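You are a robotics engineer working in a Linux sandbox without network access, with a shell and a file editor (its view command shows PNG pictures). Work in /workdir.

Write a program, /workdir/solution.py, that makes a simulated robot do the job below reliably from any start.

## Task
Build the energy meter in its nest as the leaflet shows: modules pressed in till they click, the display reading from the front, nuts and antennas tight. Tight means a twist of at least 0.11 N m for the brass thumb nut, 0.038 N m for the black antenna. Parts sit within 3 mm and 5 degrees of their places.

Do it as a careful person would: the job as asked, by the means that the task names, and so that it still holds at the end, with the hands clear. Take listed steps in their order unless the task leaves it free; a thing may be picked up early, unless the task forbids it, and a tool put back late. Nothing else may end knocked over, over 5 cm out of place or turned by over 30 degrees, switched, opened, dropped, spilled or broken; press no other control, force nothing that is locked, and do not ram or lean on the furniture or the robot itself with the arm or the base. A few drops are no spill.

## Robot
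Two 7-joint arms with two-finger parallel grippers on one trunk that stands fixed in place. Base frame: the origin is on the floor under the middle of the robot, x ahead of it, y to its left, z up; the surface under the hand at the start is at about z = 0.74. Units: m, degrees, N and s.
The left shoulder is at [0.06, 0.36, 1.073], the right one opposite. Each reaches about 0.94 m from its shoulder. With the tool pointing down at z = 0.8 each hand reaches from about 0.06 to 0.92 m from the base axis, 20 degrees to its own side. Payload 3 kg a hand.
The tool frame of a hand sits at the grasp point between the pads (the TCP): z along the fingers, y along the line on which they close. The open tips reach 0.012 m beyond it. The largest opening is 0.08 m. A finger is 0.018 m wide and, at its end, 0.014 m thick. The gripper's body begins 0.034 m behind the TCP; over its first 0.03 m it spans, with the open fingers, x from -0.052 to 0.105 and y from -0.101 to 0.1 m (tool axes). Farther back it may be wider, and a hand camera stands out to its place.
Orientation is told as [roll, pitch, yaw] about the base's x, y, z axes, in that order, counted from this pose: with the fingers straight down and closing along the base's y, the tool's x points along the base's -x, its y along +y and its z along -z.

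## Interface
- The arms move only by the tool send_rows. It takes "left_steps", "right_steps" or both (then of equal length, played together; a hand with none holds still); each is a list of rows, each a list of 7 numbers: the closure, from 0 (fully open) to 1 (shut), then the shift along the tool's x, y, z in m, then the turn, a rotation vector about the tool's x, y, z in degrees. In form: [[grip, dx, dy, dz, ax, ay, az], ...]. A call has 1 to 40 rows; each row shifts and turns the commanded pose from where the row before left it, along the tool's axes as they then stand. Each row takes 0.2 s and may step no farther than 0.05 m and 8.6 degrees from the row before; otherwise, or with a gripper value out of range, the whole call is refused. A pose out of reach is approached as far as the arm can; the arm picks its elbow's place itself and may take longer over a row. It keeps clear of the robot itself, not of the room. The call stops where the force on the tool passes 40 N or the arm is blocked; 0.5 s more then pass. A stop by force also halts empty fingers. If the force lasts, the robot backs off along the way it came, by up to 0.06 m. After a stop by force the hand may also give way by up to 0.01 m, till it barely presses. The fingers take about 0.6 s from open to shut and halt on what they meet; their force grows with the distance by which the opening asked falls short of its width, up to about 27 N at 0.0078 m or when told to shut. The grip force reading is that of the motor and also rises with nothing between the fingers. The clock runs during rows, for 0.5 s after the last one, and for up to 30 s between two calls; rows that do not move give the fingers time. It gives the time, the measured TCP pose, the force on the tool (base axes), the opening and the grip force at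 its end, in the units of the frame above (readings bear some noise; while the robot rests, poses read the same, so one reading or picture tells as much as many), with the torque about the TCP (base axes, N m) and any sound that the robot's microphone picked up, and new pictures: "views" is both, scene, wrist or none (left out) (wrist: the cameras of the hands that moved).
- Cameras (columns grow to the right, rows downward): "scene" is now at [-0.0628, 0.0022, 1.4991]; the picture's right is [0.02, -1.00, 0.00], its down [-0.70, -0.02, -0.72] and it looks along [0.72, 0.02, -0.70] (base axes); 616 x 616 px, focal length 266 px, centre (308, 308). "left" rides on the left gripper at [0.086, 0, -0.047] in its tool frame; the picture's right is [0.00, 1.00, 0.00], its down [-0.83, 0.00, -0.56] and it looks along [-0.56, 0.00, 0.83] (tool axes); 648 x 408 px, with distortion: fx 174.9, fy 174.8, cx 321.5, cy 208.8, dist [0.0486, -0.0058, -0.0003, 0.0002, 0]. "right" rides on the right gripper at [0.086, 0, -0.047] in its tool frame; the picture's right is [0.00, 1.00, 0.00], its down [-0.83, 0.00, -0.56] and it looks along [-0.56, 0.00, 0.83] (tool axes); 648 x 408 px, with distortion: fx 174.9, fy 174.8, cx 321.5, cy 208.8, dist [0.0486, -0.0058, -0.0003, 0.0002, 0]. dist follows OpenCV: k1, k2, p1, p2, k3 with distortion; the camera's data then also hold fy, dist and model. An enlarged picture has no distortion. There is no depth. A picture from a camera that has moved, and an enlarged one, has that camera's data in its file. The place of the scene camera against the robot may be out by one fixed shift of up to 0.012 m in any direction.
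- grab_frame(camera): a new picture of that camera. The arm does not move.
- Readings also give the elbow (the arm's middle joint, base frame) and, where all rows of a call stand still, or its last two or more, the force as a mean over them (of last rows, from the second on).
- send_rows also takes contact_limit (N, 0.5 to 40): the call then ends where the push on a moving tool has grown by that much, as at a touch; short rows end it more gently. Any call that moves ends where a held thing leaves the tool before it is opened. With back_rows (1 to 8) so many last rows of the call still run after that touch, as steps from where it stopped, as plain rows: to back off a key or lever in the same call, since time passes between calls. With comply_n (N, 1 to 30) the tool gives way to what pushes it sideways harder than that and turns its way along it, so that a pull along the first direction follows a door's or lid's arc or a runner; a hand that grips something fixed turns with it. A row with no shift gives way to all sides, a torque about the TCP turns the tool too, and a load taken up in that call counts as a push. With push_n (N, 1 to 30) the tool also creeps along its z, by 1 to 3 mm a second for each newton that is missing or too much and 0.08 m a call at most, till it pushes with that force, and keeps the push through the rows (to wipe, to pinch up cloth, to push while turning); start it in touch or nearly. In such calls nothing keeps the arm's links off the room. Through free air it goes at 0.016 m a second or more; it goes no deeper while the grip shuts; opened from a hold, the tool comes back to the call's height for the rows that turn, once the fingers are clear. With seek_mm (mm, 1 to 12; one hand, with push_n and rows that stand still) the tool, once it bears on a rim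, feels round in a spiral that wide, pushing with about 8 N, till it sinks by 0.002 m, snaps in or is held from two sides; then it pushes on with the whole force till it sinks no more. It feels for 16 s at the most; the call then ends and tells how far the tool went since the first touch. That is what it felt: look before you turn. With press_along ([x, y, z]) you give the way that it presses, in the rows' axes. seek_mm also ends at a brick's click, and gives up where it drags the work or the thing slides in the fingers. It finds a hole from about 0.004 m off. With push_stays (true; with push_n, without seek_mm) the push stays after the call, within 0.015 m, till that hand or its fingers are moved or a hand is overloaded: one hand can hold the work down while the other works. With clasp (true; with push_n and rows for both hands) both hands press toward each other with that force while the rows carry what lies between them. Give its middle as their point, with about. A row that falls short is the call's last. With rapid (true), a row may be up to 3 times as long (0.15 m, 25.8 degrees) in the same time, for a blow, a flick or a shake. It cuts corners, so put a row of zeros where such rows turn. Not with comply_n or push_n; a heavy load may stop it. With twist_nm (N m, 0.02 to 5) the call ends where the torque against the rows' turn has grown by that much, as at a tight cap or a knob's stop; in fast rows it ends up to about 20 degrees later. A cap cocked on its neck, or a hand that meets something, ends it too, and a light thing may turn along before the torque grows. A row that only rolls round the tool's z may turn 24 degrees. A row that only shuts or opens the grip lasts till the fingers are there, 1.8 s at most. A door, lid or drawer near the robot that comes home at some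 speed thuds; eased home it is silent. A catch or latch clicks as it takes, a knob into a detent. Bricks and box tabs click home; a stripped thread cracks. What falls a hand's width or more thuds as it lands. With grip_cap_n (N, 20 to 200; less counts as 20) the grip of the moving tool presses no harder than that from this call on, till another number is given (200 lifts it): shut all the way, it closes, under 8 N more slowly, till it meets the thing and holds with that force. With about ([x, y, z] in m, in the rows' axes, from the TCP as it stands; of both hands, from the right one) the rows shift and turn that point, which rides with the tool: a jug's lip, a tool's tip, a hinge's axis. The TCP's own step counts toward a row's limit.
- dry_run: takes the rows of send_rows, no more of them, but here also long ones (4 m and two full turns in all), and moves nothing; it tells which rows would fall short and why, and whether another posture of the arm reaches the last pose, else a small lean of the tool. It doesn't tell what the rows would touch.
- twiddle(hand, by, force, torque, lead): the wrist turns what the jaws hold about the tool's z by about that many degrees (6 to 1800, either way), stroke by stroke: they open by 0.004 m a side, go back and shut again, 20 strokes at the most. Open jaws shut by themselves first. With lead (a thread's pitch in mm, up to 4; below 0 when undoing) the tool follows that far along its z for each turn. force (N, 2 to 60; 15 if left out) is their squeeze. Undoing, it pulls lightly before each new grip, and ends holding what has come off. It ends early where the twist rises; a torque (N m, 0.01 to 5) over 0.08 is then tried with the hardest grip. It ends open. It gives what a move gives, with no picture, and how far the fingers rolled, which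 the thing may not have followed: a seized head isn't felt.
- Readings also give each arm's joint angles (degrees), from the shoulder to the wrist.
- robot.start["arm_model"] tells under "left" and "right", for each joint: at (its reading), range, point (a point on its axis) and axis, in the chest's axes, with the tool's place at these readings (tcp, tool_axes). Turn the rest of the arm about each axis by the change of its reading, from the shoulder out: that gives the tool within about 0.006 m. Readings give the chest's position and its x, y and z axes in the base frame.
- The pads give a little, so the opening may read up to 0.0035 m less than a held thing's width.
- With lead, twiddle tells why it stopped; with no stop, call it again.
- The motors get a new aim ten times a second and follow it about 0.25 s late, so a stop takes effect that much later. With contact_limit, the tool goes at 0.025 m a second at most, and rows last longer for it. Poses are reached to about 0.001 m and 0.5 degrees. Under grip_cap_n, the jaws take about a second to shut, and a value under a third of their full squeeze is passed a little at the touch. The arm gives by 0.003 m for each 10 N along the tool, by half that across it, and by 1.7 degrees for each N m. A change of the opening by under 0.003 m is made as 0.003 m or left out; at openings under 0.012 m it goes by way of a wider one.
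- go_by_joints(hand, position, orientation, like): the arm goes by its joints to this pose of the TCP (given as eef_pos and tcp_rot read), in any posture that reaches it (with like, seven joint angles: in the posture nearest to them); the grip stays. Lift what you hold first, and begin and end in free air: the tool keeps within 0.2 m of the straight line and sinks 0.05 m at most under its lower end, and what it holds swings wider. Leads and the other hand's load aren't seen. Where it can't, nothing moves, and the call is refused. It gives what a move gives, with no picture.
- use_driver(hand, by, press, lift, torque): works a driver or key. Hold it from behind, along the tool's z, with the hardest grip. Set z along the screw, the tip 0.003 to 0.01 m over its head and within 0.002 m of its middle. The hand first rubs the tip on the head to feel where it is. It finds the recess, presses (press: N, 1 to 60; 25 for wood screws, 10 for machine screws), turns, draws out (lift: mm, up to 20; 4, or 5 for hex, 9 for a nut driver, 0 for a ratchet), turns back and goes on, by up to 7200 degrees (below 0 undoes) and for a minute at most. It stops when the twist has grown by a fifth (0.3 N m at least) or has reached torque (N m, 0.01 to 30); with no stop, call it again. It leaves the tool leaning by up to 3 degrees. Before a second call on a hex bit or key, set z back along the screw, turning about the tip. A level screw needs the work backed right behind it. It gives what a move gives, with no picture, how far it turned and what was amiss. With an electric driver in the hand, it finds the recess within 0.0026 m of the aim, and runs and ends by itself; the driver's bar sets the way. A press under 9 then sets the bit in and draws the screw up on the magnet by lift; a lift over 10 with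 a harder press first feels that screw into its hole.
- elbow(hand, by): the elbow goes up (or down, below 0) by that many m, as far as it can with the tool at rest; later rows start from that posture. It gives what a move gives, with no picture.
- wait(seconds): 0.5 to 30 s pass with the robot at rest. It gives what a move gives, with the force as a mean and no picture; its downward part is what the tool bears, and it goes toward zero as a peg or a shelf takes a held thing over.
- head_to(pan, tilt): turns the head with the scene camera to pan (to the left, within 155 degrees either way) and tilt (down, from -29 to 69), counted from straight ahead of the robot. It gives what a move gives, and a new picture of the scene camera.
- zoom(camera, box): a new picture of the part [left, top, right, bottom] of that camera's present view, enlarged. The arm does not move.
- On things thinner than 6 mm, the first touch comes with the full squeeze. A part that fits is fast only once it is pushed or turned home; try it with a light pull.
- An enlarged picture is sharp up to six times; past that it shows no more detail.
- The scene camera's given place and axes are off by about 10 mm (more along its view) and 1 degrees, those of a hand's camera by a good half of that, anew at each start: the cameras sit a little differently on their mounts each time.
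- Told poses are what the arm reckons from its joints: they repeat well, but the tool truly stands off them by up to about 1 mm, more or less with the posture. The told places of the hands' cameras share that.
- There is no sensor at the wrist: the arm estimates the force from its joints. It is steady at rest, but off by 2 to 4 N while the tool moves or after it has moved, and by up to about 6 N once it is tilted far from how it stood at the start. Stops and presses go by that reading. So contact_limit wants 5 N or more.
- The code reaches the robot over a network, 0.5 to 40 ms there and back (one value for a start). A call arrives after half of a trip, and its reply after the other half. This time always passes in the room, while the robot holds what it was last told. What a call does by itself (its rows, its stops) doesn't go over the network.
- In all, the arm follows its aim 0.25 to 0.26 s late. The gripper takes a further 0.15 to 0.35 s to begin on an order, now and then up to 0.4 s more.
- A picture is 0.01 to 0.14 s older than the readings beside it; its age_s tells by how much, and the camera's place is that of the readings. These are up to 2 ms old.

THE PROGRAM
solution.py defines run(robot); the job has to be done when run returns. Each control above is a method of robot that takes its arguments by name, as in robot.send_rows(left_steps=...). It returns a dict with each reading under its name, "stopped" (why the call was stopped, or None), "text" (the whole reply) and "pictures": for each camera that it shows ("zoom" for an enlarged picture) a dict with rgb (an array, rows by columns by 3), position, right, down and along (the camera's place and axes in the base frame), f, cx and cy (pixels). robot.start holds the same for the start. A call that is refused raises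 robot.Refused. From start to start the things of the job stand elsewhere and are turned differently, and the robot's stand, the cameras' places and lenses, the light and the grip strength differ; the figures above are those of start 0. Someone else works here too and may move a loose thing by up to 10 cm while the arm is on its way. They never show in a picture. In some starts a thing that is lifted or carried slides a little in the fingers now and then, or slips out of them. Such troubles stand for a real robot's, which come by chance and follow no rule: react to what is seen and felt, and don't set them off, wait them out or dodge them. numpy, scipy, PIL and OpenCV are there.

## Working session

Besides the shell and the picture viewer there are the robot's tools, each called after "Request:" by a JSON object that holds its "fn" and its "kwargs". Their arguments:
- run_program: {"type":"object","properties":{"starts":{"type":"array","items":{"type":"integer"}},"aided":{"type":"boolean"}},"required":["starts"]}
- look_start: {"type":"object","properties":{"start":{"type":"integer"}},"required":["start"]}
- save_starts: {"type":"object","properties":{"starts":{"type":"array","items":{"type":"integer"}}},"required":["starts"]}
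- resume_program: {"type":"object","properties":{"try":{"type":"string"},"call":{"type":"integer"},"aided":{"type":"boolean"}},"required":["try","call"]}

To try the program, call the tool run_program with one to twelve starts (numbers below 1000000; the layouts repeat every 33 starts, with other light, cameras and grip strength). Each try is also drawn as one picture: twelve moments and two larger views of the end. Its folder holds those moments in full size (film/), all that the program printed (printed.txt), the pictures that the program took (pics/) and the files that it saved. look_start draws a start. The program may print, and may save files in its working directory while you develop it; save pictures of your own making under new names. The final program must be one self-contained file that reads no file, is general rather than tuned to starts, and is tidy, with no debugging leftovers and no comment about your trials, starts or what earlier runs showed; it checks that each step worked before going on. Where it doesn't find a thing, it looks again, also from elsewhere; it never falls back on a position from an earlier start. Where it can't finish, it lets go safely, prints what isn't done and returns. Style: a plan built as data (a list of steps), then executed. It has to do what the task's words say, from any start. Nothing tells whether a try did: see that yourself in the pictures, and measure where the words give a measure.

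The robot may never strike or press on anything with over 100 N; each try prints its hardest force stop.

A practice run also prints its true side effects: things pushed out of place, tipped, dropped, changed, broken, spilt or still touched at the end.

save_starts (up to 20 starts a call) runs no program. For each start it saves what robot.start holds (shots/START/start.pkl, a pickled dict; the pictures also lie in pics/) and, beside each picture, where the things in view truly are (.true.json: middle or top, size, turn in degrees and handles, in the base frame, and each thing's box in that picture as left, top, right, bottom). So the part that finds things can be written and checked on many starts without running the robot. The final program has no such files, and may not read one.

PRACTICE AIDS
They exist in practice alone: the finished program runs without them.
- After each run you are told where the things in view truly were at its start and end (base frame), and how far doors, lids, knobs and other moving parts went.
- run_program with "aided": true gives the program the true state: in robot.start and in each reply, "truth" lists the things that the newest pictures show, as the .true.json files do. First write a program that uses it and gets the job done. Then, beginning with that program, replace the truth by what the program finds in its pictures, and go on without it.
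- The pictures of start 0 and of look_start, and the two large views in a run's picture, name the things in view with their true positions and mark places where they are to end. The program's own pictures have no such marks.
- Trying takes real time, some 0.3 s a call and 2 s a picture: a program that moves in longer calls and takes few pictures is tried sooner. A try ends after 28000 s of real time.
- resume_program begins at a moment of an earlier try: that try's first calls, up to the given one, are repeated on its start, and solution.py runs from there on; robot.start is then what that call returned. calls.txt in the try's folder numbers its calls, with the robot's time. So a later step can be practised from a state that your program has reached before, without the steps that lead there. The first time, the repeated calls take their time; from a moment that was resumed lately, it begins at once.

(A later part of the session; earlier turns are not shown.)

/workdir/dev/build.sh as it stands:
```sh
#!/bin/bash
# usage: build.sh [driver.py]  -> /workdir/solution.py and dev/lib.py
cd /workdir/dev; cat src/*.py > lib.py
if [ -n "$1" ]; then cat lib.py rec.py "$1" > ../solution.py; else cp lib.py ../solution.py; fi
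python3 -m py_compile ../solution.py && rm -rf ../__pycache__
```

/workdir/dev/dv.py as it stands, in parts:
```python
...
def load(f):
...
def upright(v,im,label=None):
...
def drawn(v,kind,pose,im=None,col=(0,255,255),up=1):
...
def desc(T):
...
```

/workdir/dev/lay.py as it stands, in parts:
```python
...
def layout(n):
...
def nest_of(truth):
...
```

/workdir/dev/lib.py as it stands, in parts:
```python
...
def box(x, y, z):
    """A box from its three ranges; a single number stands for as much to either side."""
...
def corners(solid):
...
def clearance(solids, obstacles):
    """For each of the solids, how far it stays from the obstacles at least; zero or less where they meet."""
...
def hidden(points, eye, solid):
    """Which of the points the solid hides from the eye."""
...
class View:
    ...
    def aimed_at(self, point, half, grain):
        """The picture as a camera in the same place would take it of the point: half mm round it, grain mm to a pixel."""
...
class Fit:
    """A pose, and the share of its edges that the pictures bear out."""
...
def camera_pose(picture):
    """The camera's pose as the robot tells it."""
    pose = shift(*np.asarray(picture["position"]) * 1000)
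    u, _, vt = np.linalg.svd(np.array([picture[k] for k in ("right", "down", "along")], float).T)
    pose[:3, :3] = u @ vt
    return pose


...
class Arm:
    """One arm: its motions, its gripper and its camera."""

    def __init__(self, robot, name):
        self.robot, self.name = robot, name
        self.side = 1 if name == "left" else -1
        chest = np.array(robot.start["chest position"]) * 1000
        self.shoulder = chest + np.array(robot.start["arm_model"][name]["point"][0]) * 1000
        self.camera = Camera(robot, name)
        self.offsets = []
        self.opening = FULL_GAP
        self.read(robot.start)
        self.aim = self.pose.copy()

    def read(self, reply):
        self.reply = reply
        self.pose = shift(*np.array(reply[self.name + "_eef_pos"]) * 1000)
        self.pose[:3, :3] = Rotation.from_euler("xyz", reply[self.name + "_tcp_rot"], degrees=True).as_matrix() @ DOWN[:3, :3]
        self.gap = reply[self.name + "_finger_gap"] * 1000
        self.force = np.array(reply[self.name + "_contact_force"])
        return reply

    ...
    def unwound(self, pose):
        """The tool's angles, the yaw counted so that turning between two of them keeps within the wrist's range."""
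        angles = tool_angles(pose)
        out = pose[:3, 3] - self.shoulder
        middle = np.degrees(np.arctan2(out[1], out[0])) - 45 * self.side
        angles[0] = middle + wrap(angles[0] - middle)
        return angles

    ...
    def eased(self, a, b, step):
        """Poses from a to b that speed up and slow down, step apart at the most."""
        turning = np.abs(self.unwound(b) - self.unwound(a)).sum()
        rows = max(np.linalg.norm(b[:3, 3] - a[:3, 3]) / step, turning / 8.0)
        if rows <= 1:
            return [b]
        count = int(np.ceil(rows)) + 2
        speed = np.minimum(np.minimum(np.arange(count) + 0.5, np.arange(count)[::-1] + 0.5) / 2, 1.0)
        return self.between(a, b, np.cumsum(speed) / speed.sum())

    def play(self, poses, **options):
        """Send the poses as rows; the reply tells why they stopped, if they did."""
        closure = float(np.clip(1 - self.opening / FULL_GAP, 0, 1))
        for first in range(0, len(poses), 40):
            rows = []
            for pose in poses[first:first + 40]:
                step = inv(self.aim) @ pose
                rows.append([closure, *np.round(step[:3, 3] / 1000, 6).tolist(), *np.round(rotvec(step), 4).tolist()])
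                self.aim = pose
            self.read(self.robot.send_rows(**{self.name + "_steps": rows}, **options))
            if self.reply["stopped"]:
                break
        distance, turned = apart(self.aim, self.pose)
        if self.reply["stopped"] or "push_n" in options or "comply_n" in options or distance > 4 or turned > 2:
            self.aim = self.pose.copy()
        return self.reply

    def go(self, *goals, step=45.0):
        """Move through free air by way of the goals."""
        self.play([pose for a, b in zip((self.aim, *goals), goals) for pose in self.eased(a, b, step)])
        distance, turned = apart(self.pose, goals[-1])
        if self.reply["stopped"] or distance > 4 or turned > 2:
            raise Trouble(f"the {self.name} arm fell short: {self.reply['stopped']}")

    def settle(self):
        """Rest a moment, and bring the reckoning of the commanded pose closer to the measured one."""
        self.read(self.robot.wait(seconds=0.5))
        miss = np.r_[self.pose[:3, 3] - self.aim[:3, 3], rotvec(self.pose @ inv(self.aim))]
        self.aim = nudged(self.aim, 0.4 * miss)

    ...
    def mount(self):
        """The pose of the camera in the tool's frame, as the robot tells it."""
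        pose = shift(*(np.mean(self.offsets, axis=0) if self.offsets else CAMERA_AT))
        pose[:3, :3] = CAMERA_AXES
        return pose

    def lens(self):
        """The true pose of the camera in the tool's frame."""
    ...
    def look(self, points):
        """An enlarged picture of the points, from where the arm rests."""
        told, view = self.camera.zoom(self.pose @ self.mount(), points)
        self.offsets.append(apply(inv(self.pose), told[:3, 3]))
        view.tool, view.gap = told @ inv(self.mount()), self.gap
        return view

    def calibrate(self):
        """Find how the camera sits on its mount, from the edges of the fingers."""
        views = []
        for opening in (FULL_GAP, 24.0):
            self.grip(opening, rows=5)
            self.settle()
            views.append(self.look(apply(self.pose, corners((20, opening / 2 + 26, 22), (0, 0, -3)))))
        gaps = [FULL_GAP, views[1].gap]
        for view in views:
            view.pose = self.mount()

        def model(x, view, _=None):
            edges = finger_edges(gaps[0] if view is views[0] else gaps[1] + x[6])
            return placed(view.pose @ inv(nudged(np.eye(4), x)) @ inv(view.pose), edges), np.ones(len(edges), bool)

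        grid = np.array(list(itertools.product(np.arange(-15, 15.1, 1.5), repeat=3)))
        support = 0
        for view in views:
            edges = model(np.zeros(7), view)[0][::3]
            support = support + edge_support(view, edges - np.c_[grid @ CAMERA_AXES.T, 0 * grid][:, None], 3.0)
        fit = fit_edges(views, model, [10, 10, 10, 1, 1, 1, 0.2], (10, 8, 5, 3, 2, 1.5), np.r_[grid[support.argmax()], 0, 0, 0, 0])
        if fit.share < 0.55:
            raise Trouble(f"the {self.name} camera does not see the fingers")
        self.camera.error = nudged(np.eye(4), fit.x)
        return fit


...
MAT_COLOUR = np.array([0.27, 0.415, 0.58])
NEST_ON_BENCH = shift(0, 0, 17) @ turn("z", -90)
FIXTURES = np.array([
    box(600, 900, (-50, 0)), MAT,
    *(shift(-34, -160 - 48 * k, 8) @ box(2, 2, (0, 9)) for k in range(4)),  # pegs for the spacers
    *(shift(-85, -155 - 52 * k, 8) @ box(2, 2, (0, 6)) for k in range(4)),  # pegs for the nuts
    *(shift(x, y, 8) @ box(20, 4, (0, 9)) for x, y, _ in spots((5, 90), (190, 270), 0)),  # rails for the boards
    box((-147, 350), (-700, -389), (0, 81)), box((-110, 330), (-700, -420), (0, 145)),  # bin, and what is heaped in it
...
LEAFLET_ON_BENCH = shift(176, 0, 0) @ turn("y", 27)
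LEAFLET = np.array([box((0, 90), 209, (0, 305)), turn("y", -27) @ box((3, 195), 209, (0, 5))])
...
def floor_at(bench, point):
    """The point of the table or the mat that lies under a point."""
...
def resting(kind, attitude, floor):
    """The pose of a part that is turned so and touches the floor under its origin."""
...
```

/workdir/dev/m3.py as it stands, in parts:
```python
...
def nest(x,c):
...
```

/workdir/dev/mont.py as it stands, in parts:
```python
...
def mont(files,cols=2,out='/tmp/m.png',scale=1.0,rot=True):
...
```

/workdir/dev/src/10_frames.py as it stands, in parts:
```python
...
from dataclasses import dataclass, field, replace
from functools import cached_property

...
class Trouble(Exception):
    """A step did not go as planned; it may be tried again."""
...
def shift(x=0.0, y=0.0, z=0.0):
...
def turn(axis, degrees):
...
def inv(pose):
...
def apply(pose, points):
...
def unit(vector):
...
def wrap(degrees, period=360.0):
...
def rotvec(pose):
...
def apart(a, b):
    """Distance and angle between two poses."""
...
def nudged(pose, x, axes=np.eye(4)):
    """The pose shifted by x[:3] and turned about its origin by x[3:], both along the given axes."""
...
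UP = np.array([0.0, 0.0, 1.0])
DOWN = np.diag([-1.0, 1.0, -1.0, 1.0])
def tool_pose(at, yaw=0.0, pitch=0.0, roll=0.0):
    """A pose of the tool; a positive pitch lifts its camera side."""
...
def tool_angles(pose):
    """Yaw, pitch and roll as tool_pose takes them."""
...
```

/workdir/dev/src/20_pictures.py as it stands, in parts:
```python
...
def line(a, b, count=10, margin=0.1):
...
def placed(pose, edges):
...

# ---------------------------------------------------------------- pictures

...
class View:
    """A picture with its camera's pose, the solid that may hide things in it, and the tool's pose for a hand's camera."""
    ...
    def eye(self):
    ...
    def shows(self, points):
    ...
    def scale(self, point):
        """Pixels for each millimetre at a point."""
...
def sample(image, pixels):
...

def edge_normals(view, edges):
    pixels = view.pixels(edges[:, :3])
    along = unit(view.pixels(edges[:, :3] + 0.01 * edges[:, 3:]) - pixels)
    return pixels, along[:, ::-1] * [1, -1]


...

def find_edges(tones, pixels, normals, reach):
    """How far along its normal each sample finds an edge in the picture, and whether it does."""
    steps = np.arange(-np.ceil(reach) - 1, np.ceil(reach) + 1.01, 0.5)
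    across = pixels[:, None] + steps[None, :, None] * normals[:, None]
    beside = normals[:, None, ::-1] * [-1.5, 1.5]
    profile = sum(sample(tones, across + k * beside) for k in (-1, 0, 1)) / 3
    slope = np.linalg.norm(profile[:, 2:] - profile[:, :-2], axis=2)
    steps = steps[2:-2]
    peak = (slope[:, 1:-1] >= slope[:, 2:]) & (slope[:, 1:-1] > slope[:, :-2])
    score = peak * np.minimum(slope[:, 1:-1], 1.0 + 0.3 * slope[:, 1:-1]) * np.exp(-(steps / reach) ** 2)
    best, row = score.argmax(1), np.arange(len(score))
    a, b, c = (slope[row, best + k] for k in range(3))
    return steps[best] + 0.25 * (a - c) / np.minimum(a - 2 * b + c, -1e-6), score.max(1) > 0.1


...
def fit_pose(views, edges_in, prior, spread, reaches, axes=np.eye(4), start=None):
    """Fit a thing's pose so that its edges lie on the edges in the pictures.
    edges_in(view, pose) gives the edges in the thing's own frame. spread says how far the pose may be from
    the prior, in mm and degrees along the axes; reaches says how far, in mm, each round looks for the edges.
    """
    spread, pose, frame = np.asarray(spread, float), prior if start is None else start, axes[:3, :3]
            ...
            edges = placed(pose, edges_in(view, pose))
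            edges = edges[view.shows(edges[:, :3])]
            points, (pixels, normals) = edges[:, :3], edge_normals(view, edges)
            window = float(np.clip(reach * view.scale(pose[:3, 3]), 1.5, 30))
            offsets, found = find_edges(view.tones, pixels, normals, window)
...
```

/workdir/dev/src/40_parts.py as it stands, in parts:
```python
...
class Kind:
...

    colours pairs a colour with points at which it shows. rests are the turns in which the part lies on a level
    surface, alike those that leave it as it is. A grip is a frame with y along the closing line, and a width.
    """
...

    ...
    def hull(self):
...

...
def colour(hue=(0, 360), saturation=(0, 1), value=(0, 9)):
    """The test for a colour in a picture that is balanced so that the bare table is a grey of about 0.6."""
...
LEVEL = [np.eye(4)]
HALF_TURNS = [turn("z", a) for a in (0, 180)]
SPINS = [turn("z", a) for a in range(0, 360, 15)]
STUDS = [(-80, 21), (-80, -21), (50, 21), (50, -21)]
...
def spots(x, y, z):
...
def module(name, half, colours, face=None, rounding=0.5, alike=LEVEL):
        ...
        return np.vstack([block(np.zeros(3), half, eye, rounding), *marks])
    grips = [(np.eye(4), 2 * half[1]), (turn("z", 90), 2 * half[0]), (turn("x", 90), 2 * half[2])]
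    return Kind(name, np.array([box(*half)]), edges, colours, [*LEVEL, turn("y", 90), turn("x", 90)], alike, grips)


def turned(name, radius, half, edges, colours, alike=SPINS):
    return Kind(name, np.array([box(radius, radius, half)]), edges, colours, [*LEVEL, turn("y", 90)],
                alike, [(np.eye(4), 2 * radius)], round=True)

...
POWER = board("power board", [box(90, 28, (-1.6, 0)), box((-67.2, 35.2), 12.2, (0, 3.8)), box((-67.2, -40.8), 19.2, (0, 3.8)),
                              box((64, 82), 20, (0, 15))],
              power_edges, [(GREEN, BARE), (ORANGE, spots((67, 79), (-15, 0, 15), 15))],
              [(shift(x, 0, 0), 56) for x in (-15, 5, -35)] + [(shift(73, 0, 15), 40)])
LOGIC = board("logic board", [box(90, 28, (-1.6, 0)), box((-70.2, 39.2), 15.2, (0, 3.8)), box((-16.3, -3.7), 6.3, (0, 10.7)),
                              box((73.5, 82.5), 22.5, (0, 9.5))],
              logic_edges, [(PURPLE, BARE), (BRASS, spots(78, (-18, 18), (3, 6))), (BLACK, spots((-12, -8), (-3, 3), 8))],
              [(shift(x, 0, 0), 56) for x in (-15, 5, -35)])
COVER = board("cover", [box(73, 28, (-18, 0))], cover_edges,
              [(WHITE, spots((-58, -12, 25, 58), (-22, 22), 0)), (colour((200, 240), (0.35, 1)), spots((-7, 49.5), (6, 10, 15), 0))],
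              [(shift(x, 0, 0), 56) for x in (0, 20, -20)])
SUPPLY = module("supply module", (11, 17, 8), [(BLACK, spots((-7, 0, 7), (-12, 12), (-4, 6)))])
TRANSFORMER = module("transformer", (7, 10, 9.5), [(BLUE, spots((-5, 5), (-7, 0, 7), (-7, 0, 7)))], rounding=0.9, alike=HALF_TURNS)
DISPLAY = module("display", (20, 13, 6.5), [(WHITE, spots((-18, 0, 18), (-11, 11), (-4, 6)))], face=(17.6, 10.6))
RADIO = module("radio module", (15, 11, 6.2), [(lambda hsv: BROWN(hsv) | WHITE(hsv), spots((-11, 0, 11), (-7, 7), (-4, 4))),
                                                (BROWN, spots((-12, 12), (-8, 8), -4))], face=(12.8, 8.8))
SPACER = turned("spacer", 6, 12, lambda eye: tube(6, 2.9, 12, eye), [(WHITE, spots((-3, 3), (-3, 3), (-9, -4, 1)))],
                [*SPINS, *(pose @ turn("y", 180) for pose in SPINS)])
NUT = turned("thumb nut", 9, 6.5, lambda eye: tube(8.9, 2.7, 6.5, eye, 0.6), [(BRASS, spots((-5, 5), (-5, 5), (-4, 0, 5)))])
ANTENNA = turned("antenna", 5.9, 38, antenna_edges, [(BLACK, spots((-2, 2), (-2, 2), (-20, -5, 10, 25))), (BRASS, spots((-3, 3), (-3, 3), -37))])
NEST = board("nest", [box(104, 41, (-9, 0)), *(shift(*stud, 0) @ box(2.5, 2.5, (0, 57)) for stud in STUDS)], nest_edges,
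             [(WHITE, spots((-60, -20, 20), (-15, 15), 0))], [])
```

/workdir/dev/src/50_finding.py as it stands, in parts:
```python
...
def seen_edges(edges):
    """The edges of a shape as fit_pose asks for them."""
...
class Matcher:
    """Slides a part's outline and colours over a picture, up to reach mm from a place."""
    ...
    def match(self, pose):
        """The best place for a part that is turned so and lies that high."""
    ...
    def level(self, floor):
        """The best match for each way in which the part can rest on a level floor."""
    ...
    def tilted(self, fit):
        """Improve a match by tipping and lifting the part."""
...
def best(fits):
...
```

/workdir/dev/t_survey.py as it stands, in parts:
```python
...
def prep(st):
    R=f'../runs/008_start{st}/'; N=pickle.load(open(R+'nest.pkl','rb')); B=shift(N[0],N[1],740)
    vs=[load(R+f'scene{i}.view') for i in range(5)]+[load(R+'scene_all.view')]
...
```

```bash
cd /workdir/dev
cat > src/30_arm.py <<'EOF'
# ---------------------------------------------------------------- the robot

FULL_GAP = 80.0
TIP, PAD_TOP, PAD_HALF = 12.0, -5.4, 8.7
CAMERA_AXES = np.array([[0, -0.8267, -0.5626], [1, 0, 0], [0, -0.5626, 0.8267]])
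CAMERA_AT = np.array([86.0, 0.0, -47.0])

# The hand without its fingers: body, rear box, camera, camera bracket, wrist.
HAND = np.array([box(21, 102, (-56, -33.5)), box(31, 104, (-105, -56)), box((-53, -28), 20, (-110, -45.5)),
                 shift(89, 0, -68) @ turn("y", -32) @ box(12.7, 14, 12.7), box((20, 95), 15, (-105, -72)),
                 box(52, 52, (-260, -100))])

# The finger on the tool's +y side, with y counted from its pad: its solid, and the edges that the hand's camera sees.
FINGER = np.array([box(PAD_HALF, (0, 14.4), (PAD_TOP, TIP)), shift(0, 16, -13) @ turn("x", 30) @ box(10.3, 3.8, 8.5),
                   box(10.5, (16, 26), (-35, -20))])
FINGER_EDGES = np.array([
    [(-8.59, 8.2, -5.52), (-8.54, 0.3, -5.33)], [(-8.5, 8.1, -5.7), (8.5, 8.09, -5.67)],
    [(8.67, 9.5, -5.2), (8.69, 9.55, 9.0)], [(7.19, 9.9, 11.29), (7.08, 1.0, 11.16)],
    [(8.7, 14.49, -5.3), (8.44, 14.48, 8.4)], [(8.72, 15.69, -5.4), (10.08, 24.04, -20.05)],
    [(-9.12, 8.04, -5.64), (-10.33, 16.45, -20.21)],
])


def fingers(gap):
    return np.concatenate([turn("z", a) @ shift(0, gap / 2, 0) @ FINGER for a in (0, 180)])


def finger_edges(gap):
    return np.vstack([line(*(ends + [0, gap / 2, 0]) * [1, side, 1], 14) for ends in FINGER_EDGES for side in (1, -1)])


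def camera_pose(picture):
    """The camera's pose as the robot tells it."""
    pose = shift(*np.asarray(picture["position"]) * 1000)
    u, _, vt = np.linalg.svd(np.array([picture[k] for k in ("right", "down", "along")], float).T)
    pose[:3, :3] = u @ vt
    return pose


class Camera:
    """A camera that takes enlarged pictures, with its mounting error and its colour cast taken out."""

    def __init__(self, robot, name):
        self.robot, self.name = robot, name
        self.lens = robot.start["pictures"][name]
        self.size = np.array(self.lens["rgb"].shape[1::-1])
        self.error = np.eye(4)
        self.gain = np.full(3, 1 / 255, np.float32)

    def frame(self, told, points):
        """The corners of the part of the whole picture that shows the points, from that told pose."""
        q = apply(inv(told @ self.error), points)
        flat = q[:, :2] / np.maximum(q[:, 2:], 5.0)
        k1, k2 = self.lens.get("dist", (0, 0))[:2]
        r2 = np.minimum((flat ** 2).sum(1, keepdims=True), 5.0)
        pixels = flat * (1 + k1 * r2 + k2 * r2 ** 2) * self.lens["f"] + [self.lens["cx"], self.lens["cy"]]
        return pixels.min(0), pixels.max(0)

    def zoom(self, low, high):
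        """The told pose of the camera, and a picture of that part of its view."""
        least = self.size / 13
        half, middle = np.maximum((high - low) / 2, least), np.clip((low + high) / 2, least, self.size - least)
        part = np.r_[np.maximum(middle - half, 0), np.minimum(middle + half, self.size)]
        picture = self.robot.zoom(camera=self.name, box=np.round(part, 1).tolist())["pictures"]["zoom"]
        told = camera_pose(picture)
        centre = np.array([picture["cx"], picture["cy"]]) - 0.5
        return told, View(picture["rgb"].astype(np.float32) * self.gain, told @ self.error, picture["f"], centre)

    def balance(self, view, points, true_colour):
        """Set the colours right by points that mostly show a known colour."""
        self.gain = self.gain * np.float32(true_colour / np.median(sample(view.rgb, view.pixels(points[view.shows(points)])), axis=0))


class Arm:
    """One arm: its motions, its gripper and its camera."""

    def __init__(self, robot, name):
        self.robot, self.name = robot, name
        self.side = 1 if name == "left" else -1
        chest = np.array(robot.start["chest position"]) * 1000
        self.shoulder = chest + np.array(robot.start["arm_model"][name]["point"][0]) * 1000
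        self.park = tool_pose((380, self.side * 480, 1000))
        self.camera = Camera(robot, name)
        self.offsets = []
        self.opening = FULL_GAP
        self.read(robot.start)
        self.aim = self.pose.copy()

    def read(self, reply):
        self.reply = reply
        self.pose = shift(*np.array(reply[self.name + "_eef_pos"]) * 1000)
        self.pose[:3, :3] = Rotation.from_euler("xyz", reply[self.name + "_tcp_rot"], degrees=True).as_matrix() @ DOWN[:3, :3]
        self.gap = reply[self.name + "_finger_gap"] * 1000
        self.force = np.array(reply[self.name + "_contact_force"])
        return reply

    def strain(self, poses):
        """How near each pose of the tool is to the limits of the arm with its elbow up: 0 at ease, over 1 out of reach."""
        def dot(a, b):
            return (a * b).sum(-1, keepdims=True)

        z = poses[:, :3, 2]
        flange = poses[:, :3, 3] - 207 * z - self.shoulder
        forearm = unit(unit(flange * [1, 1, 0]) - 0.45 * UP)
        for _ in range(5):
            out = unit(forearm - z * dot(forearm, z))
            wrist = flange - 88 * out
            span = np.clip(np.sqrt(dot(wrist, wrist)), 100, 719)
            dip = np.arccos((span ** 2 + 392.8 ** 2 - 326.6 ** 2) / (2 * span * 392.8)) + np.radians(12.1)
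            across = unit(np.cross(UP, wrist))
            forearm = unit(wrist) * np.cos(dip) + np.cross(across, unit(wrist)) * np.sin(dip)
        bend, twist = np.degrees(np.arccos(np.clip([dot(forearm, z), dot(np.cross(out, z), across)], -1, 1)))
        roll = self.side * np.degrees(np.arctan2(dot(out, poses[:, :3, 1]), -dot(out, poses[:, :3, 0])))
        limits = [(span - 670) / 38, (360 - span) / 90, (32 - bend) / 20, (twist - 70) / 45, (45 - np.abs(wrap(roll + 135))) / 22]
        return np.maximum(np.max(limits, axis=0)[:, 0], 0)

    def unwound(self, pose):
        """The tool's angles, the yaw counted so that turning between two of them keeps within the wrist's range."""
        angles = tool_angles(pose)
        out = pose[:3, 3] - self.shoulder
        middle = np.degrees(np.arctan2(out[1], out[0])) - 45 * self.side
        angles[0] = middle + wrap(angles[0] - middle)
        return angles

    def between(self, a, b, step):
        """Poses from a to b that speed up and slow down, step apart at the most."""
        first, last = (np.r_[pose[:3, 3], self.unwound(pose)] for pose in (a, b))
        rows = max(np.linalg.norm((last - first)[:3]) / step, np.abs(last - first)[3:].sum() / 8.0)
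        if rows <= 1:
            return [b]
        index = np.arange(int(np.ceil(rows)) + 2)
        speed = np.minimum((np.minimum(index, index[::-1]) + 0.5) / 2, 1.0)
        return [tool_pose(x[:3], *x[3:]) for x in first + np.outer(np.cumsum(speed) / speed.sum(), last - first)]

    def play(self, poses, **options):
        """Send the poses as rows; the reply tells why they stopped, if they did."""
        closure = float(np.clip(1 - self.opening / FULL_GAP, 0, 1))
        for first in range(0, len(poses), 40):
            rows = []
            for pose in poses[first:first + 40]:
                step = inv(self.aim) @ pose
                rows.append([closure, *np.round(step[:3, 3] / 1000, 6).tolist(), *np.round(rotvec(step), 4).tolist()])
                self.aim = pose
            self.read(self.robot.send_rows(**{self.name + "_steps": rows}, **options))
            if self.reply["stopped"]:
                break
        distance, turned = apart(self.aim, self.pose)
        if self.reply["stopped"] or "push_n" in options or "comply_n" in options or distance > 4 or turned > 2:
            self.aim = self.pose.copy()
        return self.reply

    def go(self, *goals, step=45.0):
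        """Move through free air by way of the goals."""
        self.play([pose for a, b in zip((self.aim, *goals), goals) for pose in self.between(a, b, step)])
        distance, turned = apart(self.pose, goals[-1])
        if self.reply["stopped"] or distance > 4 or turned > 2:
            raise Trouble(f"the {self.name} arm fell short: {self.reply['stopped']}")

    def feel(self, goal, limit, step=4.0):
        """Move slowly till the goal is reached or the push grows by limit newtons; whether something was touched."""
        return bool(self.play(self.between(self.aim, goal, step), contact_limit=limit)["stopped"])

    def settle(self):
        """Rest a moment, and bring the reckoning of the commanded pose closer to the measured one."""
        self.read(self.robot.wait(seconds=0.5))
        miss = np.r_[self.pose[:3, 3] - self.aim[:3, 3], rotvec(self.pose @ inv(self.aim))]
        self.aim = nudged(self.aim, 0.4 * miss)

    def grip(self, opening, rows=1, **options):
        self.opening = opening
        return self.play([self.aim] * rows, **options)

    def mount(self):
        """The pose of the camera in the tool's frame, as the robot tells it."""
        pose = shift(*(np.mean(self.offsets, axis=0) if self.offsets else CAMERA_AT))
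        pose[:3, :3] = CAMERA_AXES
        return pose

    def look(self, points):
        """An enlarged picture of the points, from where the arm rests."""
        told, view = self.camera.zoom(*self.camera.frame(self.pose @ self.mount(), points))
        self.offsets.append(apply(inv(self.pose), told[:3, 3]))
        view.tool = told @ inv(self.mount())
        view.screen = view.tool @ fingers(self.gap)
        return view

    def calibrate(self):
        """Find how the camera sits on its mount, from the edges of the fingers at two openings."""
        views, edges = [], []
        for opening in (FULL_GAP, 24.0):
            self.grip(opening, rows=5)
            self.settle()
            view = self.look(corners(self.pose @ box(20, opening / 2 + 26, (-25, 19))))
            views.append(View(view.rgb, np.eye(4), view.f, view.centre))
            edges.append(finger_edges((opening + self.gap) / 2))
        edges = {id(view): placed(inv(self.mount()), some) for view, some in zip(views, edges)}
        shifts = np.array(list(itertools.product(np.arange(-15, 15.1, 1.5), repeat=3)))
        support = sum(edge_support(view, edges[id(view)][::3] + np.c_[shifts, 0 * shifts][:, None]) for view in views)
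        fit = fit_pose(views, lambda view, _: edges[id(view)], np.eye(4), [10, 10, 10, 1, 1, 1], (2, 1.5, 1, 0.6, 0.4, 0.3),
                       start=shift(*shifts[support.argmax()]), pivot=edges[id(views[1])][:, :3].mean(0))
        if fit.share < 0.55:
            raise Trouble(f"the {self.name} camera does not see the fingers")
        self.camera.error = inv(fit.pose)


EOF
python3 - <<'EOF'
s=open('src/20_pictures.py').read()
s=s.replace('''def find_edges(''','''def edge_support(view, candidates, blur=3.0):
    """For each set of edges, how strongly the blurred picture's edges run along it."""
    tones = cv2.GaussianBlur(view.tones, (0, 0), blur)
    pixels, normals = edge_normals(view, candidates.reshape(-1, 6))
    slope = np.linalg.norm(sample(tones, pixels + blur * normals) - sample(tones, pixels - blur * normals), axis=1)
    return np.minimum(slope, 3.0).reshape(candidates.shape[:2]).mean(1)


def find_edges(''')
s=s.replace("window = float(np.clip(reach * view.scale(pose[:3, 3]), 1.5, 30))","window = float(np.clip(reach * view.scale(edges[:, :3].mean(0)), 1.5, 30))")
s=s.replace("""            edges = edges[view.shows(edges[:, :3])]
""","""            window = float(np.clip(reach * view.scale(edges[:, :3].mean(0)), 1.5, 30))
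            edges = edges[view.shows(edges[:, :3])]
""").replace("""edge_normals(view, edges)
            window = float(np.clip(reach * view.scale(edges[:, :3].mean(0)), 1.5, 30))
""","""edge_normals(view, edges)
""")
open('src/20_pictures.py','w').write(s)
s=open('src/30_arm.py').read()
s=s.replace(", pivot=edges[id(views[1])][:, :3].mean(0))",")")
open('src/30_arm.py','w').write(s)
EOF
cat > src/60_planning.py <<'EOF'
# ---------------------------------------------------------------- planning grasps and moves

ROOM = 3.2  # between an open finger and the part that it is about to take
FACES = [np.eye(4), turn("y", 90), turn("y", -90), turn("x", 90), turn("x", -90), turn("y", 180)]


@dataclass
class Grasps:
    """Ways to hold a kind of part: the tool's poses in its frame, their widths and costs, and which suit fitting it."""
    poses: np.ndarray
    widths: np.ndarray
    costs: np.ndarray
    straight: np.ndarray


@cache
def grasps_for(kind):
    rows = [(shift(*top) @ DOWN @ half_turn @ shift(0, 0, bite - TIP), width, 0.1 * rank, True)
            for rank, (top, width, bite) in enumerate(kind.grips) for half_turn in HALF_TURNS]
    for frame in [] if kind.flat else [np.eye(4), turn("x", 90)] + [turn("z", 90)] * (not kind.round):
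        half = np.abs(apply(inv(frame), kind.hull)).max(0)
        line_contact = kind.round and frame[2, 2] > 0.5
        face = spots(np.arange(-1, 1.1) if line_contact else np.arange(0.5 - half[0], half[0]), 0, np.arange(0.5 - half[2], half[2]))
        leans = np.add.outer((0, 90, 180, 270), (0, 12, -12, 24, -24, 35, -35, 40, -40)).ravel()
        anchors = spots((-6, -3, 0, 3, 6), 0, np.arange(-3, 4) * max(3.0, half[2] / 3.5))
        for lean, anchor in itertools.product(leans if half[1] < 25 else (), anchors):
            pose = shift(*anchor) @ turn("y", lean) @ DOWN @ shift(0, 0, -7)
            x, _, z = apply(inv(pose), face).T
            hold = np.sum((np.abs(x) < PAD_HALF - 0.5) & (z > PAD_TOP) & (z < TIP - 1)) / (33 if line_contact else 140)
            if hold > 0.36 and z.min() > -28 and anchor @ pose[:3, 2] < 1:
                cost = 0.1 + 0.8 * max(1 - hold, 0) + 0.02 * abs(x.mean()) + 0.3 * (kind.round and not line_contact)
                rows += [(half_turn @ frame @ pose if frame[2, 2] > 0.5 else frame @ half_turn @ pose, 2 * half[1], cost, False)
                         for half_turn in HALF_TURNS]
    return Grasps(*map(np.array, zip(*rows)))


def hand_costs(arms, tools, gaps, obstacles):
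    """What it costs each arm to have its tool at each pose with the fingers that far open; infinite where it can't."""
    costs = np.full((len(arms), len(tools)), np.inf)
    usable = np.flatnonzero((tools[:, 2, 2] < -np.cos(np.radians(57))) & (np.abs(tools[:, 2, 1]) < 0.56))
    strain = np.array([arm.strain(tools[usable]) for arm in arms])
    usable, strain = usable[strain.min(0) < 1], strain[:, strain.min(0) < 1]
    room = np.zeros(len(usable))
    for gap in np.unique(gaps[usable]):
        some = gaps[usable] == gap
        room[some] = clearance(tools[usable[some], None] @ fingers(gap), obstacles) - 0.9
    clear = room > 0
    room[clear] = np.minimum(room[clear], (clearance(tools[usable[clear], None] @ HAND, obstacles) - 2) / 2)
    cost = 0.5 * strain ** 2 + 0.5 * np.exp(-np.abs(room) / 1.5) + 0.5 * (1 + tools[usable, 2, 2]) + tools[usable, 2, 1] ** 2
    costs[:, usable] = np.where((strain < 1) & (room > 0), cost, np.inf)
    return costs


@dataclass
class Move:
    """A part, posed as start, is taken by an arm whose tool stands at grasp in the part's frame, and brought to goal."""
    arm: Arm
    start: np.ndarray
    grasp: np.ndarray
    width: float
    goal: np.ndarray
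    last: bool
    cost: float


def plan_move(arms, kind, pose, target, fitting, stages, obstacles):
    """The first move of the cheapest way to bring a part to its target; on the way it may be set down at stages.

    For fitting, the last move must hold the part straight from above.
    """
    grasps = grasps_for(kind)

    def costs(poses, only=slice(None)):
        tools = np.array(poses)[:, None] @ grasps.poses[only]
        gaps = np.broadcast_to(grasps.widths[only] + 2 * ROOM, tools.shape[:2]).ravel()
        out = np.full((len(poses), len(arms), len(grasps.poses)), np.inf)
        out[..., only] = hand_costs(arms, tools.reshape(-1, 4, 4), gaps, obstacles).reshape(len(arms), len(poses), -1).swapaxes(0, 1)
        return out

    def cheapest(start_costs, goals, goal_costs, last):
        total = start_costs.min(0) + grasps.costs + goal_costs.min(0) + 1
        a, g = np.unravel_index(total.argmin(), total.shape)
        return Move(arms[a], starts[start_costs[:, a, g].argmin()], grasps.poses[g], grasps.widths[g],
                    goals[goal_costs[:, a, g].argmin()], last, total[a, g])

    starts, targets = [squared(kind, pose) @ alike for alike in kind.alike], [target @ alike for alike in kind.alike]
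    start_costs, target_costs = costs(starts), costs(targets, grasps.straight if fitting else slice(None))
    moves = [cheapest(start_costs, targets, target_costs, True)]
    for floor in stages:
        if min(move.cost for move in moves) < (2.6 if len(moves) == 1 else 6):
            break
        faces = LEVEL if kind.flat else [face for face in FACES if not kind.round or abs(face[2, 1]) < 0.5]
        stops = [resting(kind, turn("z", yaw) @ face, floor) for face in faces for yaw in range(0, 360, 30)]
        stop_costs, onward = costs(stops), target_costs.min(0)
        for _ in range(3):
            rest = (stop_costs + grasps.costs + onward).min(axis=(1, 2))[:, None, None] + 1
            onward = np.minimum(onward, (stop_costs + rest).min(0))
        moves.append(cheapest(start_costs, stops, stop_costs + rest, False))
    move = min(moves, key=lambda move: move.cost)
    if move.cost == np.inf:
        raise Trouble(f"no hand gets at the {kind.name}")
    return move


def squared(kind, pose):
    """The pose of a lying round part, spun about its axis so that its y is level; any other pose as it is."""
    if not kind.round or abs(pose[2, 2]) > 0.95:
        return pose
    return pose @ turn("z", np.degrees(np.arctan2(pose[2, 1], pose[2, 0])))


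def raised(pose, height):
    return shift(0, 0, height) @ pose


def route(arm, goal, solid, obstacles):
    """The lowest way up, across and down to the goal on which the hand with this solid keeps well clear."""
    start = arm.aim
    for height in np.arange(min(start[2, 3], goal[2, 3]), 1100, 15):
        ends = [raised(pose, max(height - pose[2, 3], 0)) for pose in (start, goal)]
        poses = np.array([ends[0], *arm.between(*ends, 20)])
        if clearance(poses[:, None] @ solid, obstacles).min() > 14:
            return [end for end, pose in zip(ends, (start, goal)) if end[2, 3] > pose[2, 3] + 0.1 or pose is goal] + [goal]
    raise Trouble(f"the {arm.name} arm has no clear way")


def viewpoint(arms, point, distance, yaw, slant, obstacles):
    """An arm and a pose from which its camera sees the point, with about that yaw and that far from straight down."""
    options = spots(np.arange(-180, 180, 20), (0, -15, -30, 15), (5, 20, 35))
    tools = np.array([tool_pose((0, 0, 0), yaw + swing, pitch) for swing, pitch, _ in options])
    rays = tools[:, :3, 2] * np.cos(np.radians(options[:, 2:])) - tools[:, :3, 0] * np.sin(np.radians(options[:, 2:]))
    tools[:, :3, 3] = point - distance * rays - tools[:, :3, :3] @ CAMERA_AT
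    solid = np.concatenate([HAND, fingers(30), fingers(FULL_GAP)])
    blocked = [hidden(point[None], point - distance * ray, obstacles)[0] for ray in rays]
    cost = np.abs(options[:, 0]) / 60 + np.abs(options[:, 1]) / 60 + np.abs(np.degrees(np.arccos(-rays[:, 2])) - slant) / 20
    cost = np.where(clearance(tools[:, None] @ solid, obstacles) > 15, cost + 3 * np.array(blocked), np.inf)
    strain = np.array([arm.strain(tools) for arm in arms])
    cost = np.where(strain < 0.9, cost + strain + 2 * np.arange(len(arms))[:, None], np.inf)
    a, i = np.unravel_index(cost.argmin(), cost.shape)
    if cost[a, i] < np.inf:
        return arms[a], tools[i]
    if distance > 350:
        raise Trouble("no hand's camera gets a view of the place")
    return viewpoint(arms, point, 1.25 * distance, yaw, slant, obstacles)


EOF
python3 - <<'EOF'
s=open('src/10_frames.py').read()
s=s.replace("import cached_property","import cache, cached_property")
open('src/10_frames.py','w').write(s)
s=open('src/40_parts.py').read()
s=s.replace("alike those that leave it as it is. A grip is a frame with y along the closing line, and a width.","alike those that leave it as it is. A grip for fitting it is a point on its top, the width there along y,\n    and how far the finger tips reach below that point.")
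s=s.replace('''    grips = [(np.eye(4), 2 * half[1]), (turn("z", 90), 2 * half[0]), (turn("x", 90), 2 * half[2])]
''','''    grips = [((0, 0, half[2]), 2 * half[1], bite) for bite in (8.5, 7, 5.5)]
''')
s=s.replace("def turned(name, radius, half, edges, colours, alike=SPINS):","def turned(name, radius, half, bites, edges, colours, alike=SPINS):")
s=s.replace("alike, [(np.eye(4), 2 * radius)], round=True)","alike, [((0, 0, half), 2 * radius, bite) for bite in bites], round=True)")
s=s.replace("[(shift(x, 0, 0), 56) for x in (-15, 5, -35)] + [(shift(73, 0, 15), 40)])","[((x, 0, 0), 56, bite) for bite in (4.2, 2.8) for x in (-15, 5, -35)] + [((73, 0, 15), 40, 10)])")
s=s.replace("[(shift(x, 0, 0), 56) for x in (-15, 5, -35)])","[((x, 0, 0), 56, bite) for bite in (4.2, 2.8) for x in (-15, 5, -35)] + [((-10, 0, 10.7), 12.6, 8)])")
s=s.replace("[(shift(x, 0, 0), 56) for x in (0, 20, -20)])","[((x, 0, 0), 56, 7) for x in (0, 20, -20)])")
s=s.replace('turned("spacer", 6, 12, ','turned("spacer", 6, 12, (13, 10), ').replace('turned("thumb nut", 9, 6.5, ','turned("thumb nut", 9, 6.5, (9.5, 7.5), ').replace('turned("antenna", 5.9, 38, ','turned("antenna", 5.9, 38, (18,), ')
open('src/40_parts.py','w').write(s)
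EOF
./build.sh; cat > t_plan.py <<'EOF'
from dv import *
from lay import *
import time,types
K={'power':POWER,'logic':LOGIC,'cover':COVER,'radio':RADIO,'display':DISPLAY,'supply':SUPPLY,'nut':NUT,'spacer':SPACER,'transformer':TRANSFORMER,'antenna':ANTENNA}
def kindof(t): return [k for n,k in K.items() if n in t['name']][0]
def truthposes(kind,t):
    """candidate poses"""
    c=np.array(t['centre'])*1000; Z=turn('z',t['yaw']); tl=t['tilt']
    if kind.flat:
        return [shift(*c)@Z@shift(0,0,-(kind.hull[:,2].max()+kind.hull[:,2].min())/2)]
    if tl==0: return [shift(*c)@Z]
    if tl==180: return [shift(*c)@Z@turn('x',180)]
    h=np.diff(t['foot_top_z'])[0]*1000
    if kind is SPACER: return [shift(*c)@Z@turn('y',90)]
    # yaw is that of the x axis unless vertical
    if h>18: return [shift(*c)@Z@turn('x',s*tl) for s in (1,-1)]
    return [shift(*c)@Z@turn('y',s*tl) for s in (1,-1)]
NESTS={0:(645,-10),7:(695,140),11:(645,-60)}
if __name__=='__main__':
  s=pickle.load(open('/workdir/shots/0/start.pkl','rb')); rb=types.SimpleNamespace(start=s); arms=[Arm(rb,'left'),Arm(rb,'right')]
  for k in K.values(): t=time.time(); print(k.name,len(grasps_for(k).poses),'%.1f'%(time.time()-t))
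  for n in map(int,sys.argv[1:]):
    tr=layout(n); N=nest_of(tr); B=shift(N[0],N[1],740); nest=B@NEST_ON_BENCH
    parts=[[kindof(t),truthposes(kindof(t),t)[n%2-1]] for t in tr]
    T={POWER:[(0,0,6)],SUPPLY:[(-54,0,14)],TRANSFORMER:[(x,0,15.5) for x in (-22,2,26)],SPACER:[(*s,18) for s in STUDS],LOGIC:[(0,0,31.6)],DISPLAY:[(-48,0,38.1)],RADIO:[(22,0,38)],COVER:[(-15,0,49.6)],NUT:[(*s,56.1) for s in STUDS]}
    fixed=np.concatenate([B@FIXTURES,B@shift(0,20,0)@LEAFLET_ON_BENCH@LEAFLET,nest@NEST.solid])
    print('layout',n,N)
    for k,ts in T.items():
        for p,tg in zip([p for p in parts if p[0] is k],ts):
            tg=nest@shift(*tg); obs=np.concatenate([fixed]+[q[1]@q[0].solid for q in parts if q is not p]); out=''; t0=time.time()
            for it in range(5):
                try: m=plan_move(arms,k,p[1],tg,True,[np.array([440,y,740.]) for y in (-80,60,-200)],obs)
                except Trouble as e: out+=' FAIL '+desc(inv(B)@p[1]); break
                out+=f' [{m.arm.name[0]} {tool_angles(m.start@m.grasp).round()[:2]}>{tool_angles(m.goal@m.grasp).round()[:2]} c{m.cost:.1f}]'; p[1]=m.goal
                if m.last: break
            p[1]=tg
            if it or 'FAIL' in out: print('  ',k.name,out,'%.1fs'%(time.time()-t0))
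EOF
./p t_plan.py 0 8
```

```text
power board 14 0.0
logic board 14 0.0
cover 6 0.0
radio module 3682 0.1
display 3746 0.2
supply module 4026 0.2
thumb nut 2300 0.1
spacer 1996 0.1
transformer 4018 0.1
antenna 1158 0.0
layout 0 [645. -10. 757.]
   transformer  [l [-164.   12.]>[-60.  12.] c5.5] [l [120. -35.]>[-120.   55.] c3.8] [l [-120.    0.]>[-90.   0.] c1.1] 5.9s
   transformer  FAIL [-100. -365.    9.] yaw -119.0 tilt 180.0 8.9s
   transformer  [r [25. 12.]>[30. 12.] c5.5] [l [120. -35.]>[-120.   55.] c4.0] [l [-120.    0.]>[-90.   0.] c1.2] 5.7s
   spacer  [r [105.  24.]>[60. 24.] c2.4] [l [-135.    0.]>[-90.   0.] c1.2] 3.2s
layout 8 [645.  40. 757.]
   transformer  [l [126.  12.]>[-120.   12.] c5.3] [l [-120.  -35.]>[-150.   55.] c3.7] [l [-150.    0.]>[-90.   0.] c1.1] 6.3s
   transformer  [l [-105.    0.]>[-60.  -0.] c5.0] [r [120. -35.]>[60. 55.] c3.7] [l [-120.    0.]>[-90.   0.] c1.1] 6.0s
   transformer  [r [149.  40.]>[30. 40.] c7.5] [r [120. -35.]>[120.  55.] c5.5] [r [-60.  55.]>[120. -35.] c3.4] [l [30.  0.]>[-90.   0.] c1.2] 14.6s
   spacer  [r [94. 35.]>[-0. 35.] c2.5] [l [-165.    0.]>[-90.   0.] c1.2] 2.9s
   spacer  [r [89. 39.]>[-30.  24.] c6.0] [r [60. 50.]>[120. -40.] c3.7] [l [-135.    0.]>[-90.   0.] c1.2] 4.4s
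```

```bash
cd /workdir/dev; cat >> src/50_finding.py <<'EOF'
def locate(kind, view, bench, place, reach):
    """The pose of a loose part that lies within reach mm of a place in a close picture."""
    edges = seen_edges(kind.edges)
    first = best(Matcher(kind, view, place, reach).level(floor_at(bench, place)))
    matcher = Matcher(kind, view, first.pose[:3, 3], 0.2 * kind.radius + 3)
    options = []
    for fit in matcher.level(floor_at(bench, first.pose[:3, 3])):
        if fit.share > 0.5 * first.share:
            for start, tilt in [(fit, 0.5), (matcher.tilted(fit), 8)]:
                spread = [9, 9, 0.4 + tilt / 2, tilt, tilt, 9]
                pose = fit_pose([view], edges, start.pose, spread, matcher.grain * np.array([2.5, 1.5, 1])).pose
                share = fit_pose([view], edges, start.pose, spread, (0.7, 0.5), start=pose)
                options.append(Fit(share.pose, share.share * matcher.match(share.pose).share * (1 if tilt < 1 else 0.9)))
    return best(options or [first])


def face_picture(view, pose, half, grain=0.1):
    """The brightness of the oblong about a pose's origin, as seen square on; x runs to the right and y upward."""
    x, y = np.meshgrid(np.arange(-half[0], half[0], grain), np.arange(half[1], -half[1], -grain))
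    return sample(view.rgb, view.pixels(apply(pose, np.stack([x, y, 0 * x], -1))))


EOF
./build.sh; cat > t_close.py <<'EOF'
from t_plan import *
ims=[];faces=[]
for st in (0,8):
    R=f'../runs/008_start{st}/'; N=pickle.load(open(R+'nest.pkl','rb')); B=shift(N[0],N[1],740); gain={}
    for h in ('left','right'):
        v=load(R+f'nest_{h}0.view'); P=apply(B,spots(np.arange(-110,120,5),np.arange(-150,150,5),8)); gain[h]=np.float32(MAT_COLOUR/np.median(sample(v.rgb,v.pixels(P[v.shows(P)])),0))
        for nm in glob.glob(R+f'nest_{h}*.view'):
            v=load(nm); v.screen=v.tool@fingers(80); f=fit_pose([v],seen_edges(nest_edges),B@NEST_ON_BENCH,[3,3,3,.3,.3,2],(3,2,1,.7,.5)); print(v.name,desc(f.pose),f.share)
    for fn in sorted(glob.glob(R+'*.view')):
        v=load(fn); t=v.more.get('truth')
        if not t: continue
        v.rgb*=gain[v.more['hand']]; v.screen=v.tool@fingers(80); k=kindof(t); t0=time.time()
        f=locate(k,v,B,np.array(t['centre'])*1000+[3,-3,0],15)
        print(v.name,desc(f.pose),'%.2f'%f.share,'|',np.array(t['centre'])*1000,t['yaw'],t['tilt'],'%.1fs'%(time.time()-t0))
        p=v.aimed_at(f.pose[:3,3],k.radius*1.2,k.radius/130); ims.append(upright(v,drawn(p,k,f.pose)))
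        if k in (TRANSFORMER,SUPPLY,RADIO,DISPLAY):
            for D in (np.eye(4),turn('x',180)):
                T=f.pose@D; h=k.hull.max(0)
                if apply(inv(T),v.eye)[2]>h[2]+20:
                    a=face_picture(v,T@shift(0,0,h[2]),h[:2]+2); a=np.clip(a/a.mean()*0.4,0,1)
                    if k is TRANSFORMER: g=a.mean(2); a=np.clip(.5+3*(g/cv2.GaussianBlur(g,(0,0),25)-1),0,1)[...,None].repeat(3,2)
                    faces.append((a[...,::-1]*255).astype(np.uint8))
mont(ims,6,'/tmp/m1.png',rot=False); mont(faces,5,rot=False,scale=.8)
EOF
./p t_close.py
```

```text
nest_left-90 [644.2 -11.  756.2] yaw -90.0 tilt 0.0 0.9375
nest_left0 [645.  -10.8 756.1] yaw -90.0 tilt 0.0 0.9294117647058824
nest_right90 [644.9  -9.5 757.2] yaw -89.9 tilt 0.0 0.7784090909090909
nest_right0 [644.5  -9.4 756.9] yaw -89.9 tilt 0.0 0.884393063583815
cover_2_0 [504.   -1.4 761.7] yaw 59.1 tilt 3.9 0.64 | [505.   0. 753.] 59.0 3 0.2s
logic_1_0 [599.4 211.3 754.9] yaw 32.5 tilt 4.3 0.31 | [599. 212. 760.] 33.0 4 0.3s
power_0_0 [735.2 219.2 758.4] yaw -90.1 tilt 0.2 0.31 | [735. 220. 765.] -90.0 0 0.5s
spacer_4_0 [ 834.7 -284.8  752.3] yaw 0.0 tilt 0.1 0.52 | [ 835. -285.  752.] 55.0 0 0.2s
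transformer_8_0 [780.9  33.  754.3] yaw 19.7 tilt 87.2 0.70 | [781.  34. 755.] 16.0 90 0.4s
nest_left-90 [644.6  41.1 756.4] yaw -90.1 tilt 0.0 0.9204545454545454
nest_left0 [644.5  40.4 755.9] yaw -90.0 tilt 0.0 0.8636363636363636
nest_right90 [644.7  39.7 756.4] yaw -90.1 tilt 0.0 0.8920454545454546
nest_right0 [644.   39.8 755.7] yaw -89.9 tilt 0.0 0.8522727272727273
cover_2_0 [554.6  68.6 766. ] yaw -90.5 tilt 0.1 0.74 | [555.  68. 757.] -90.0 0 0.2s
display_11_0 [ 679.  -144.9  753.5] yaw 90.0 tilt 1.0 0.60 | [ 680. -145.  754.] -90.0 0 0.3s
logic_1_0 [641.3 329.4 756.7] yaw 93.4 tilt 6.7 0.35 | [642. 330. 761.] 93.0 7 0.3s
nut_13_0 [566.7 -96.9 754.3] yaw 0.0 tilt 0.1 0.67 | [568. -97. 754.] 128.0 0 0.2s
nut_15_0 [ 558.8 -218.8  754.5] yaw -0.0 tilt 0.0 0.68 | [ 560. -219.  754.] -90.0 0 0.2s
power_0_0 [734.2 270.5 758.4] yaw -90.1 tilt 0.1 0.30 | [735. 270. 765.] -90.0 0 0.5s
radio_12_0 [ 679.  -214.9  753.5] yaw 90.0 tilt 0.0 0.65 | [ 680. -215.  754.] -90.0 0 0.3s
spacer_3_0 [ 690.5 -277.   760. ] yaw -0.0 tilt 0.1 0.88 | [ 692. -277.  760.] -169.0 0 0.2s
spacer_4_0 [ 634.8 -322.3  746. ] yaw 86.0 tilt 90.0 0.33 | [ 631. -328.  752.] 49.0 0 0.2s
spacer_5_0 [ 778.4 -270.9  758.8] yaw 11.7 tilt 0.8 0.60 | [ 779. -271.  760.] 65.0 0 0.2s
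spacer_6_0 [ 767.4 -322.1  745.5] yaw -12.4 tilt 86.3 0.70 | [ 769. -322.  746.] 179.0 90 0.1s
supply_7_0 [ 746.9 -124.9  757.2] yaw 88.9 tilt 8.5 0.67 | [ 747. -125.  756.] -90.0 0 0.4s
transformer_10_0 [804.3 -87.7 749.3] yaw 146.4 tilt 0.1 0.52 | [806. -87. 749.] -31.0 180 0.4s
transformer_8_0 [ 597.3 -248.1  755. ] yaw 140.5 tilt 90.0 0.74 | [ 597. -248.  755.] 126.0 90 0.4s
transformer_8_2 [ 595.6 -246.8  754.9] yaw -121.1 tilt 90.0 0.82 | [ 597. -248.  755.] 126.0 90 0.4s
transformer_8_3 [ 595.7 -248.4  754.9] yaw -162.9 tilt 90.0 0.60 | [ 597. -248.  755.] 126.0 90 0.4s
```

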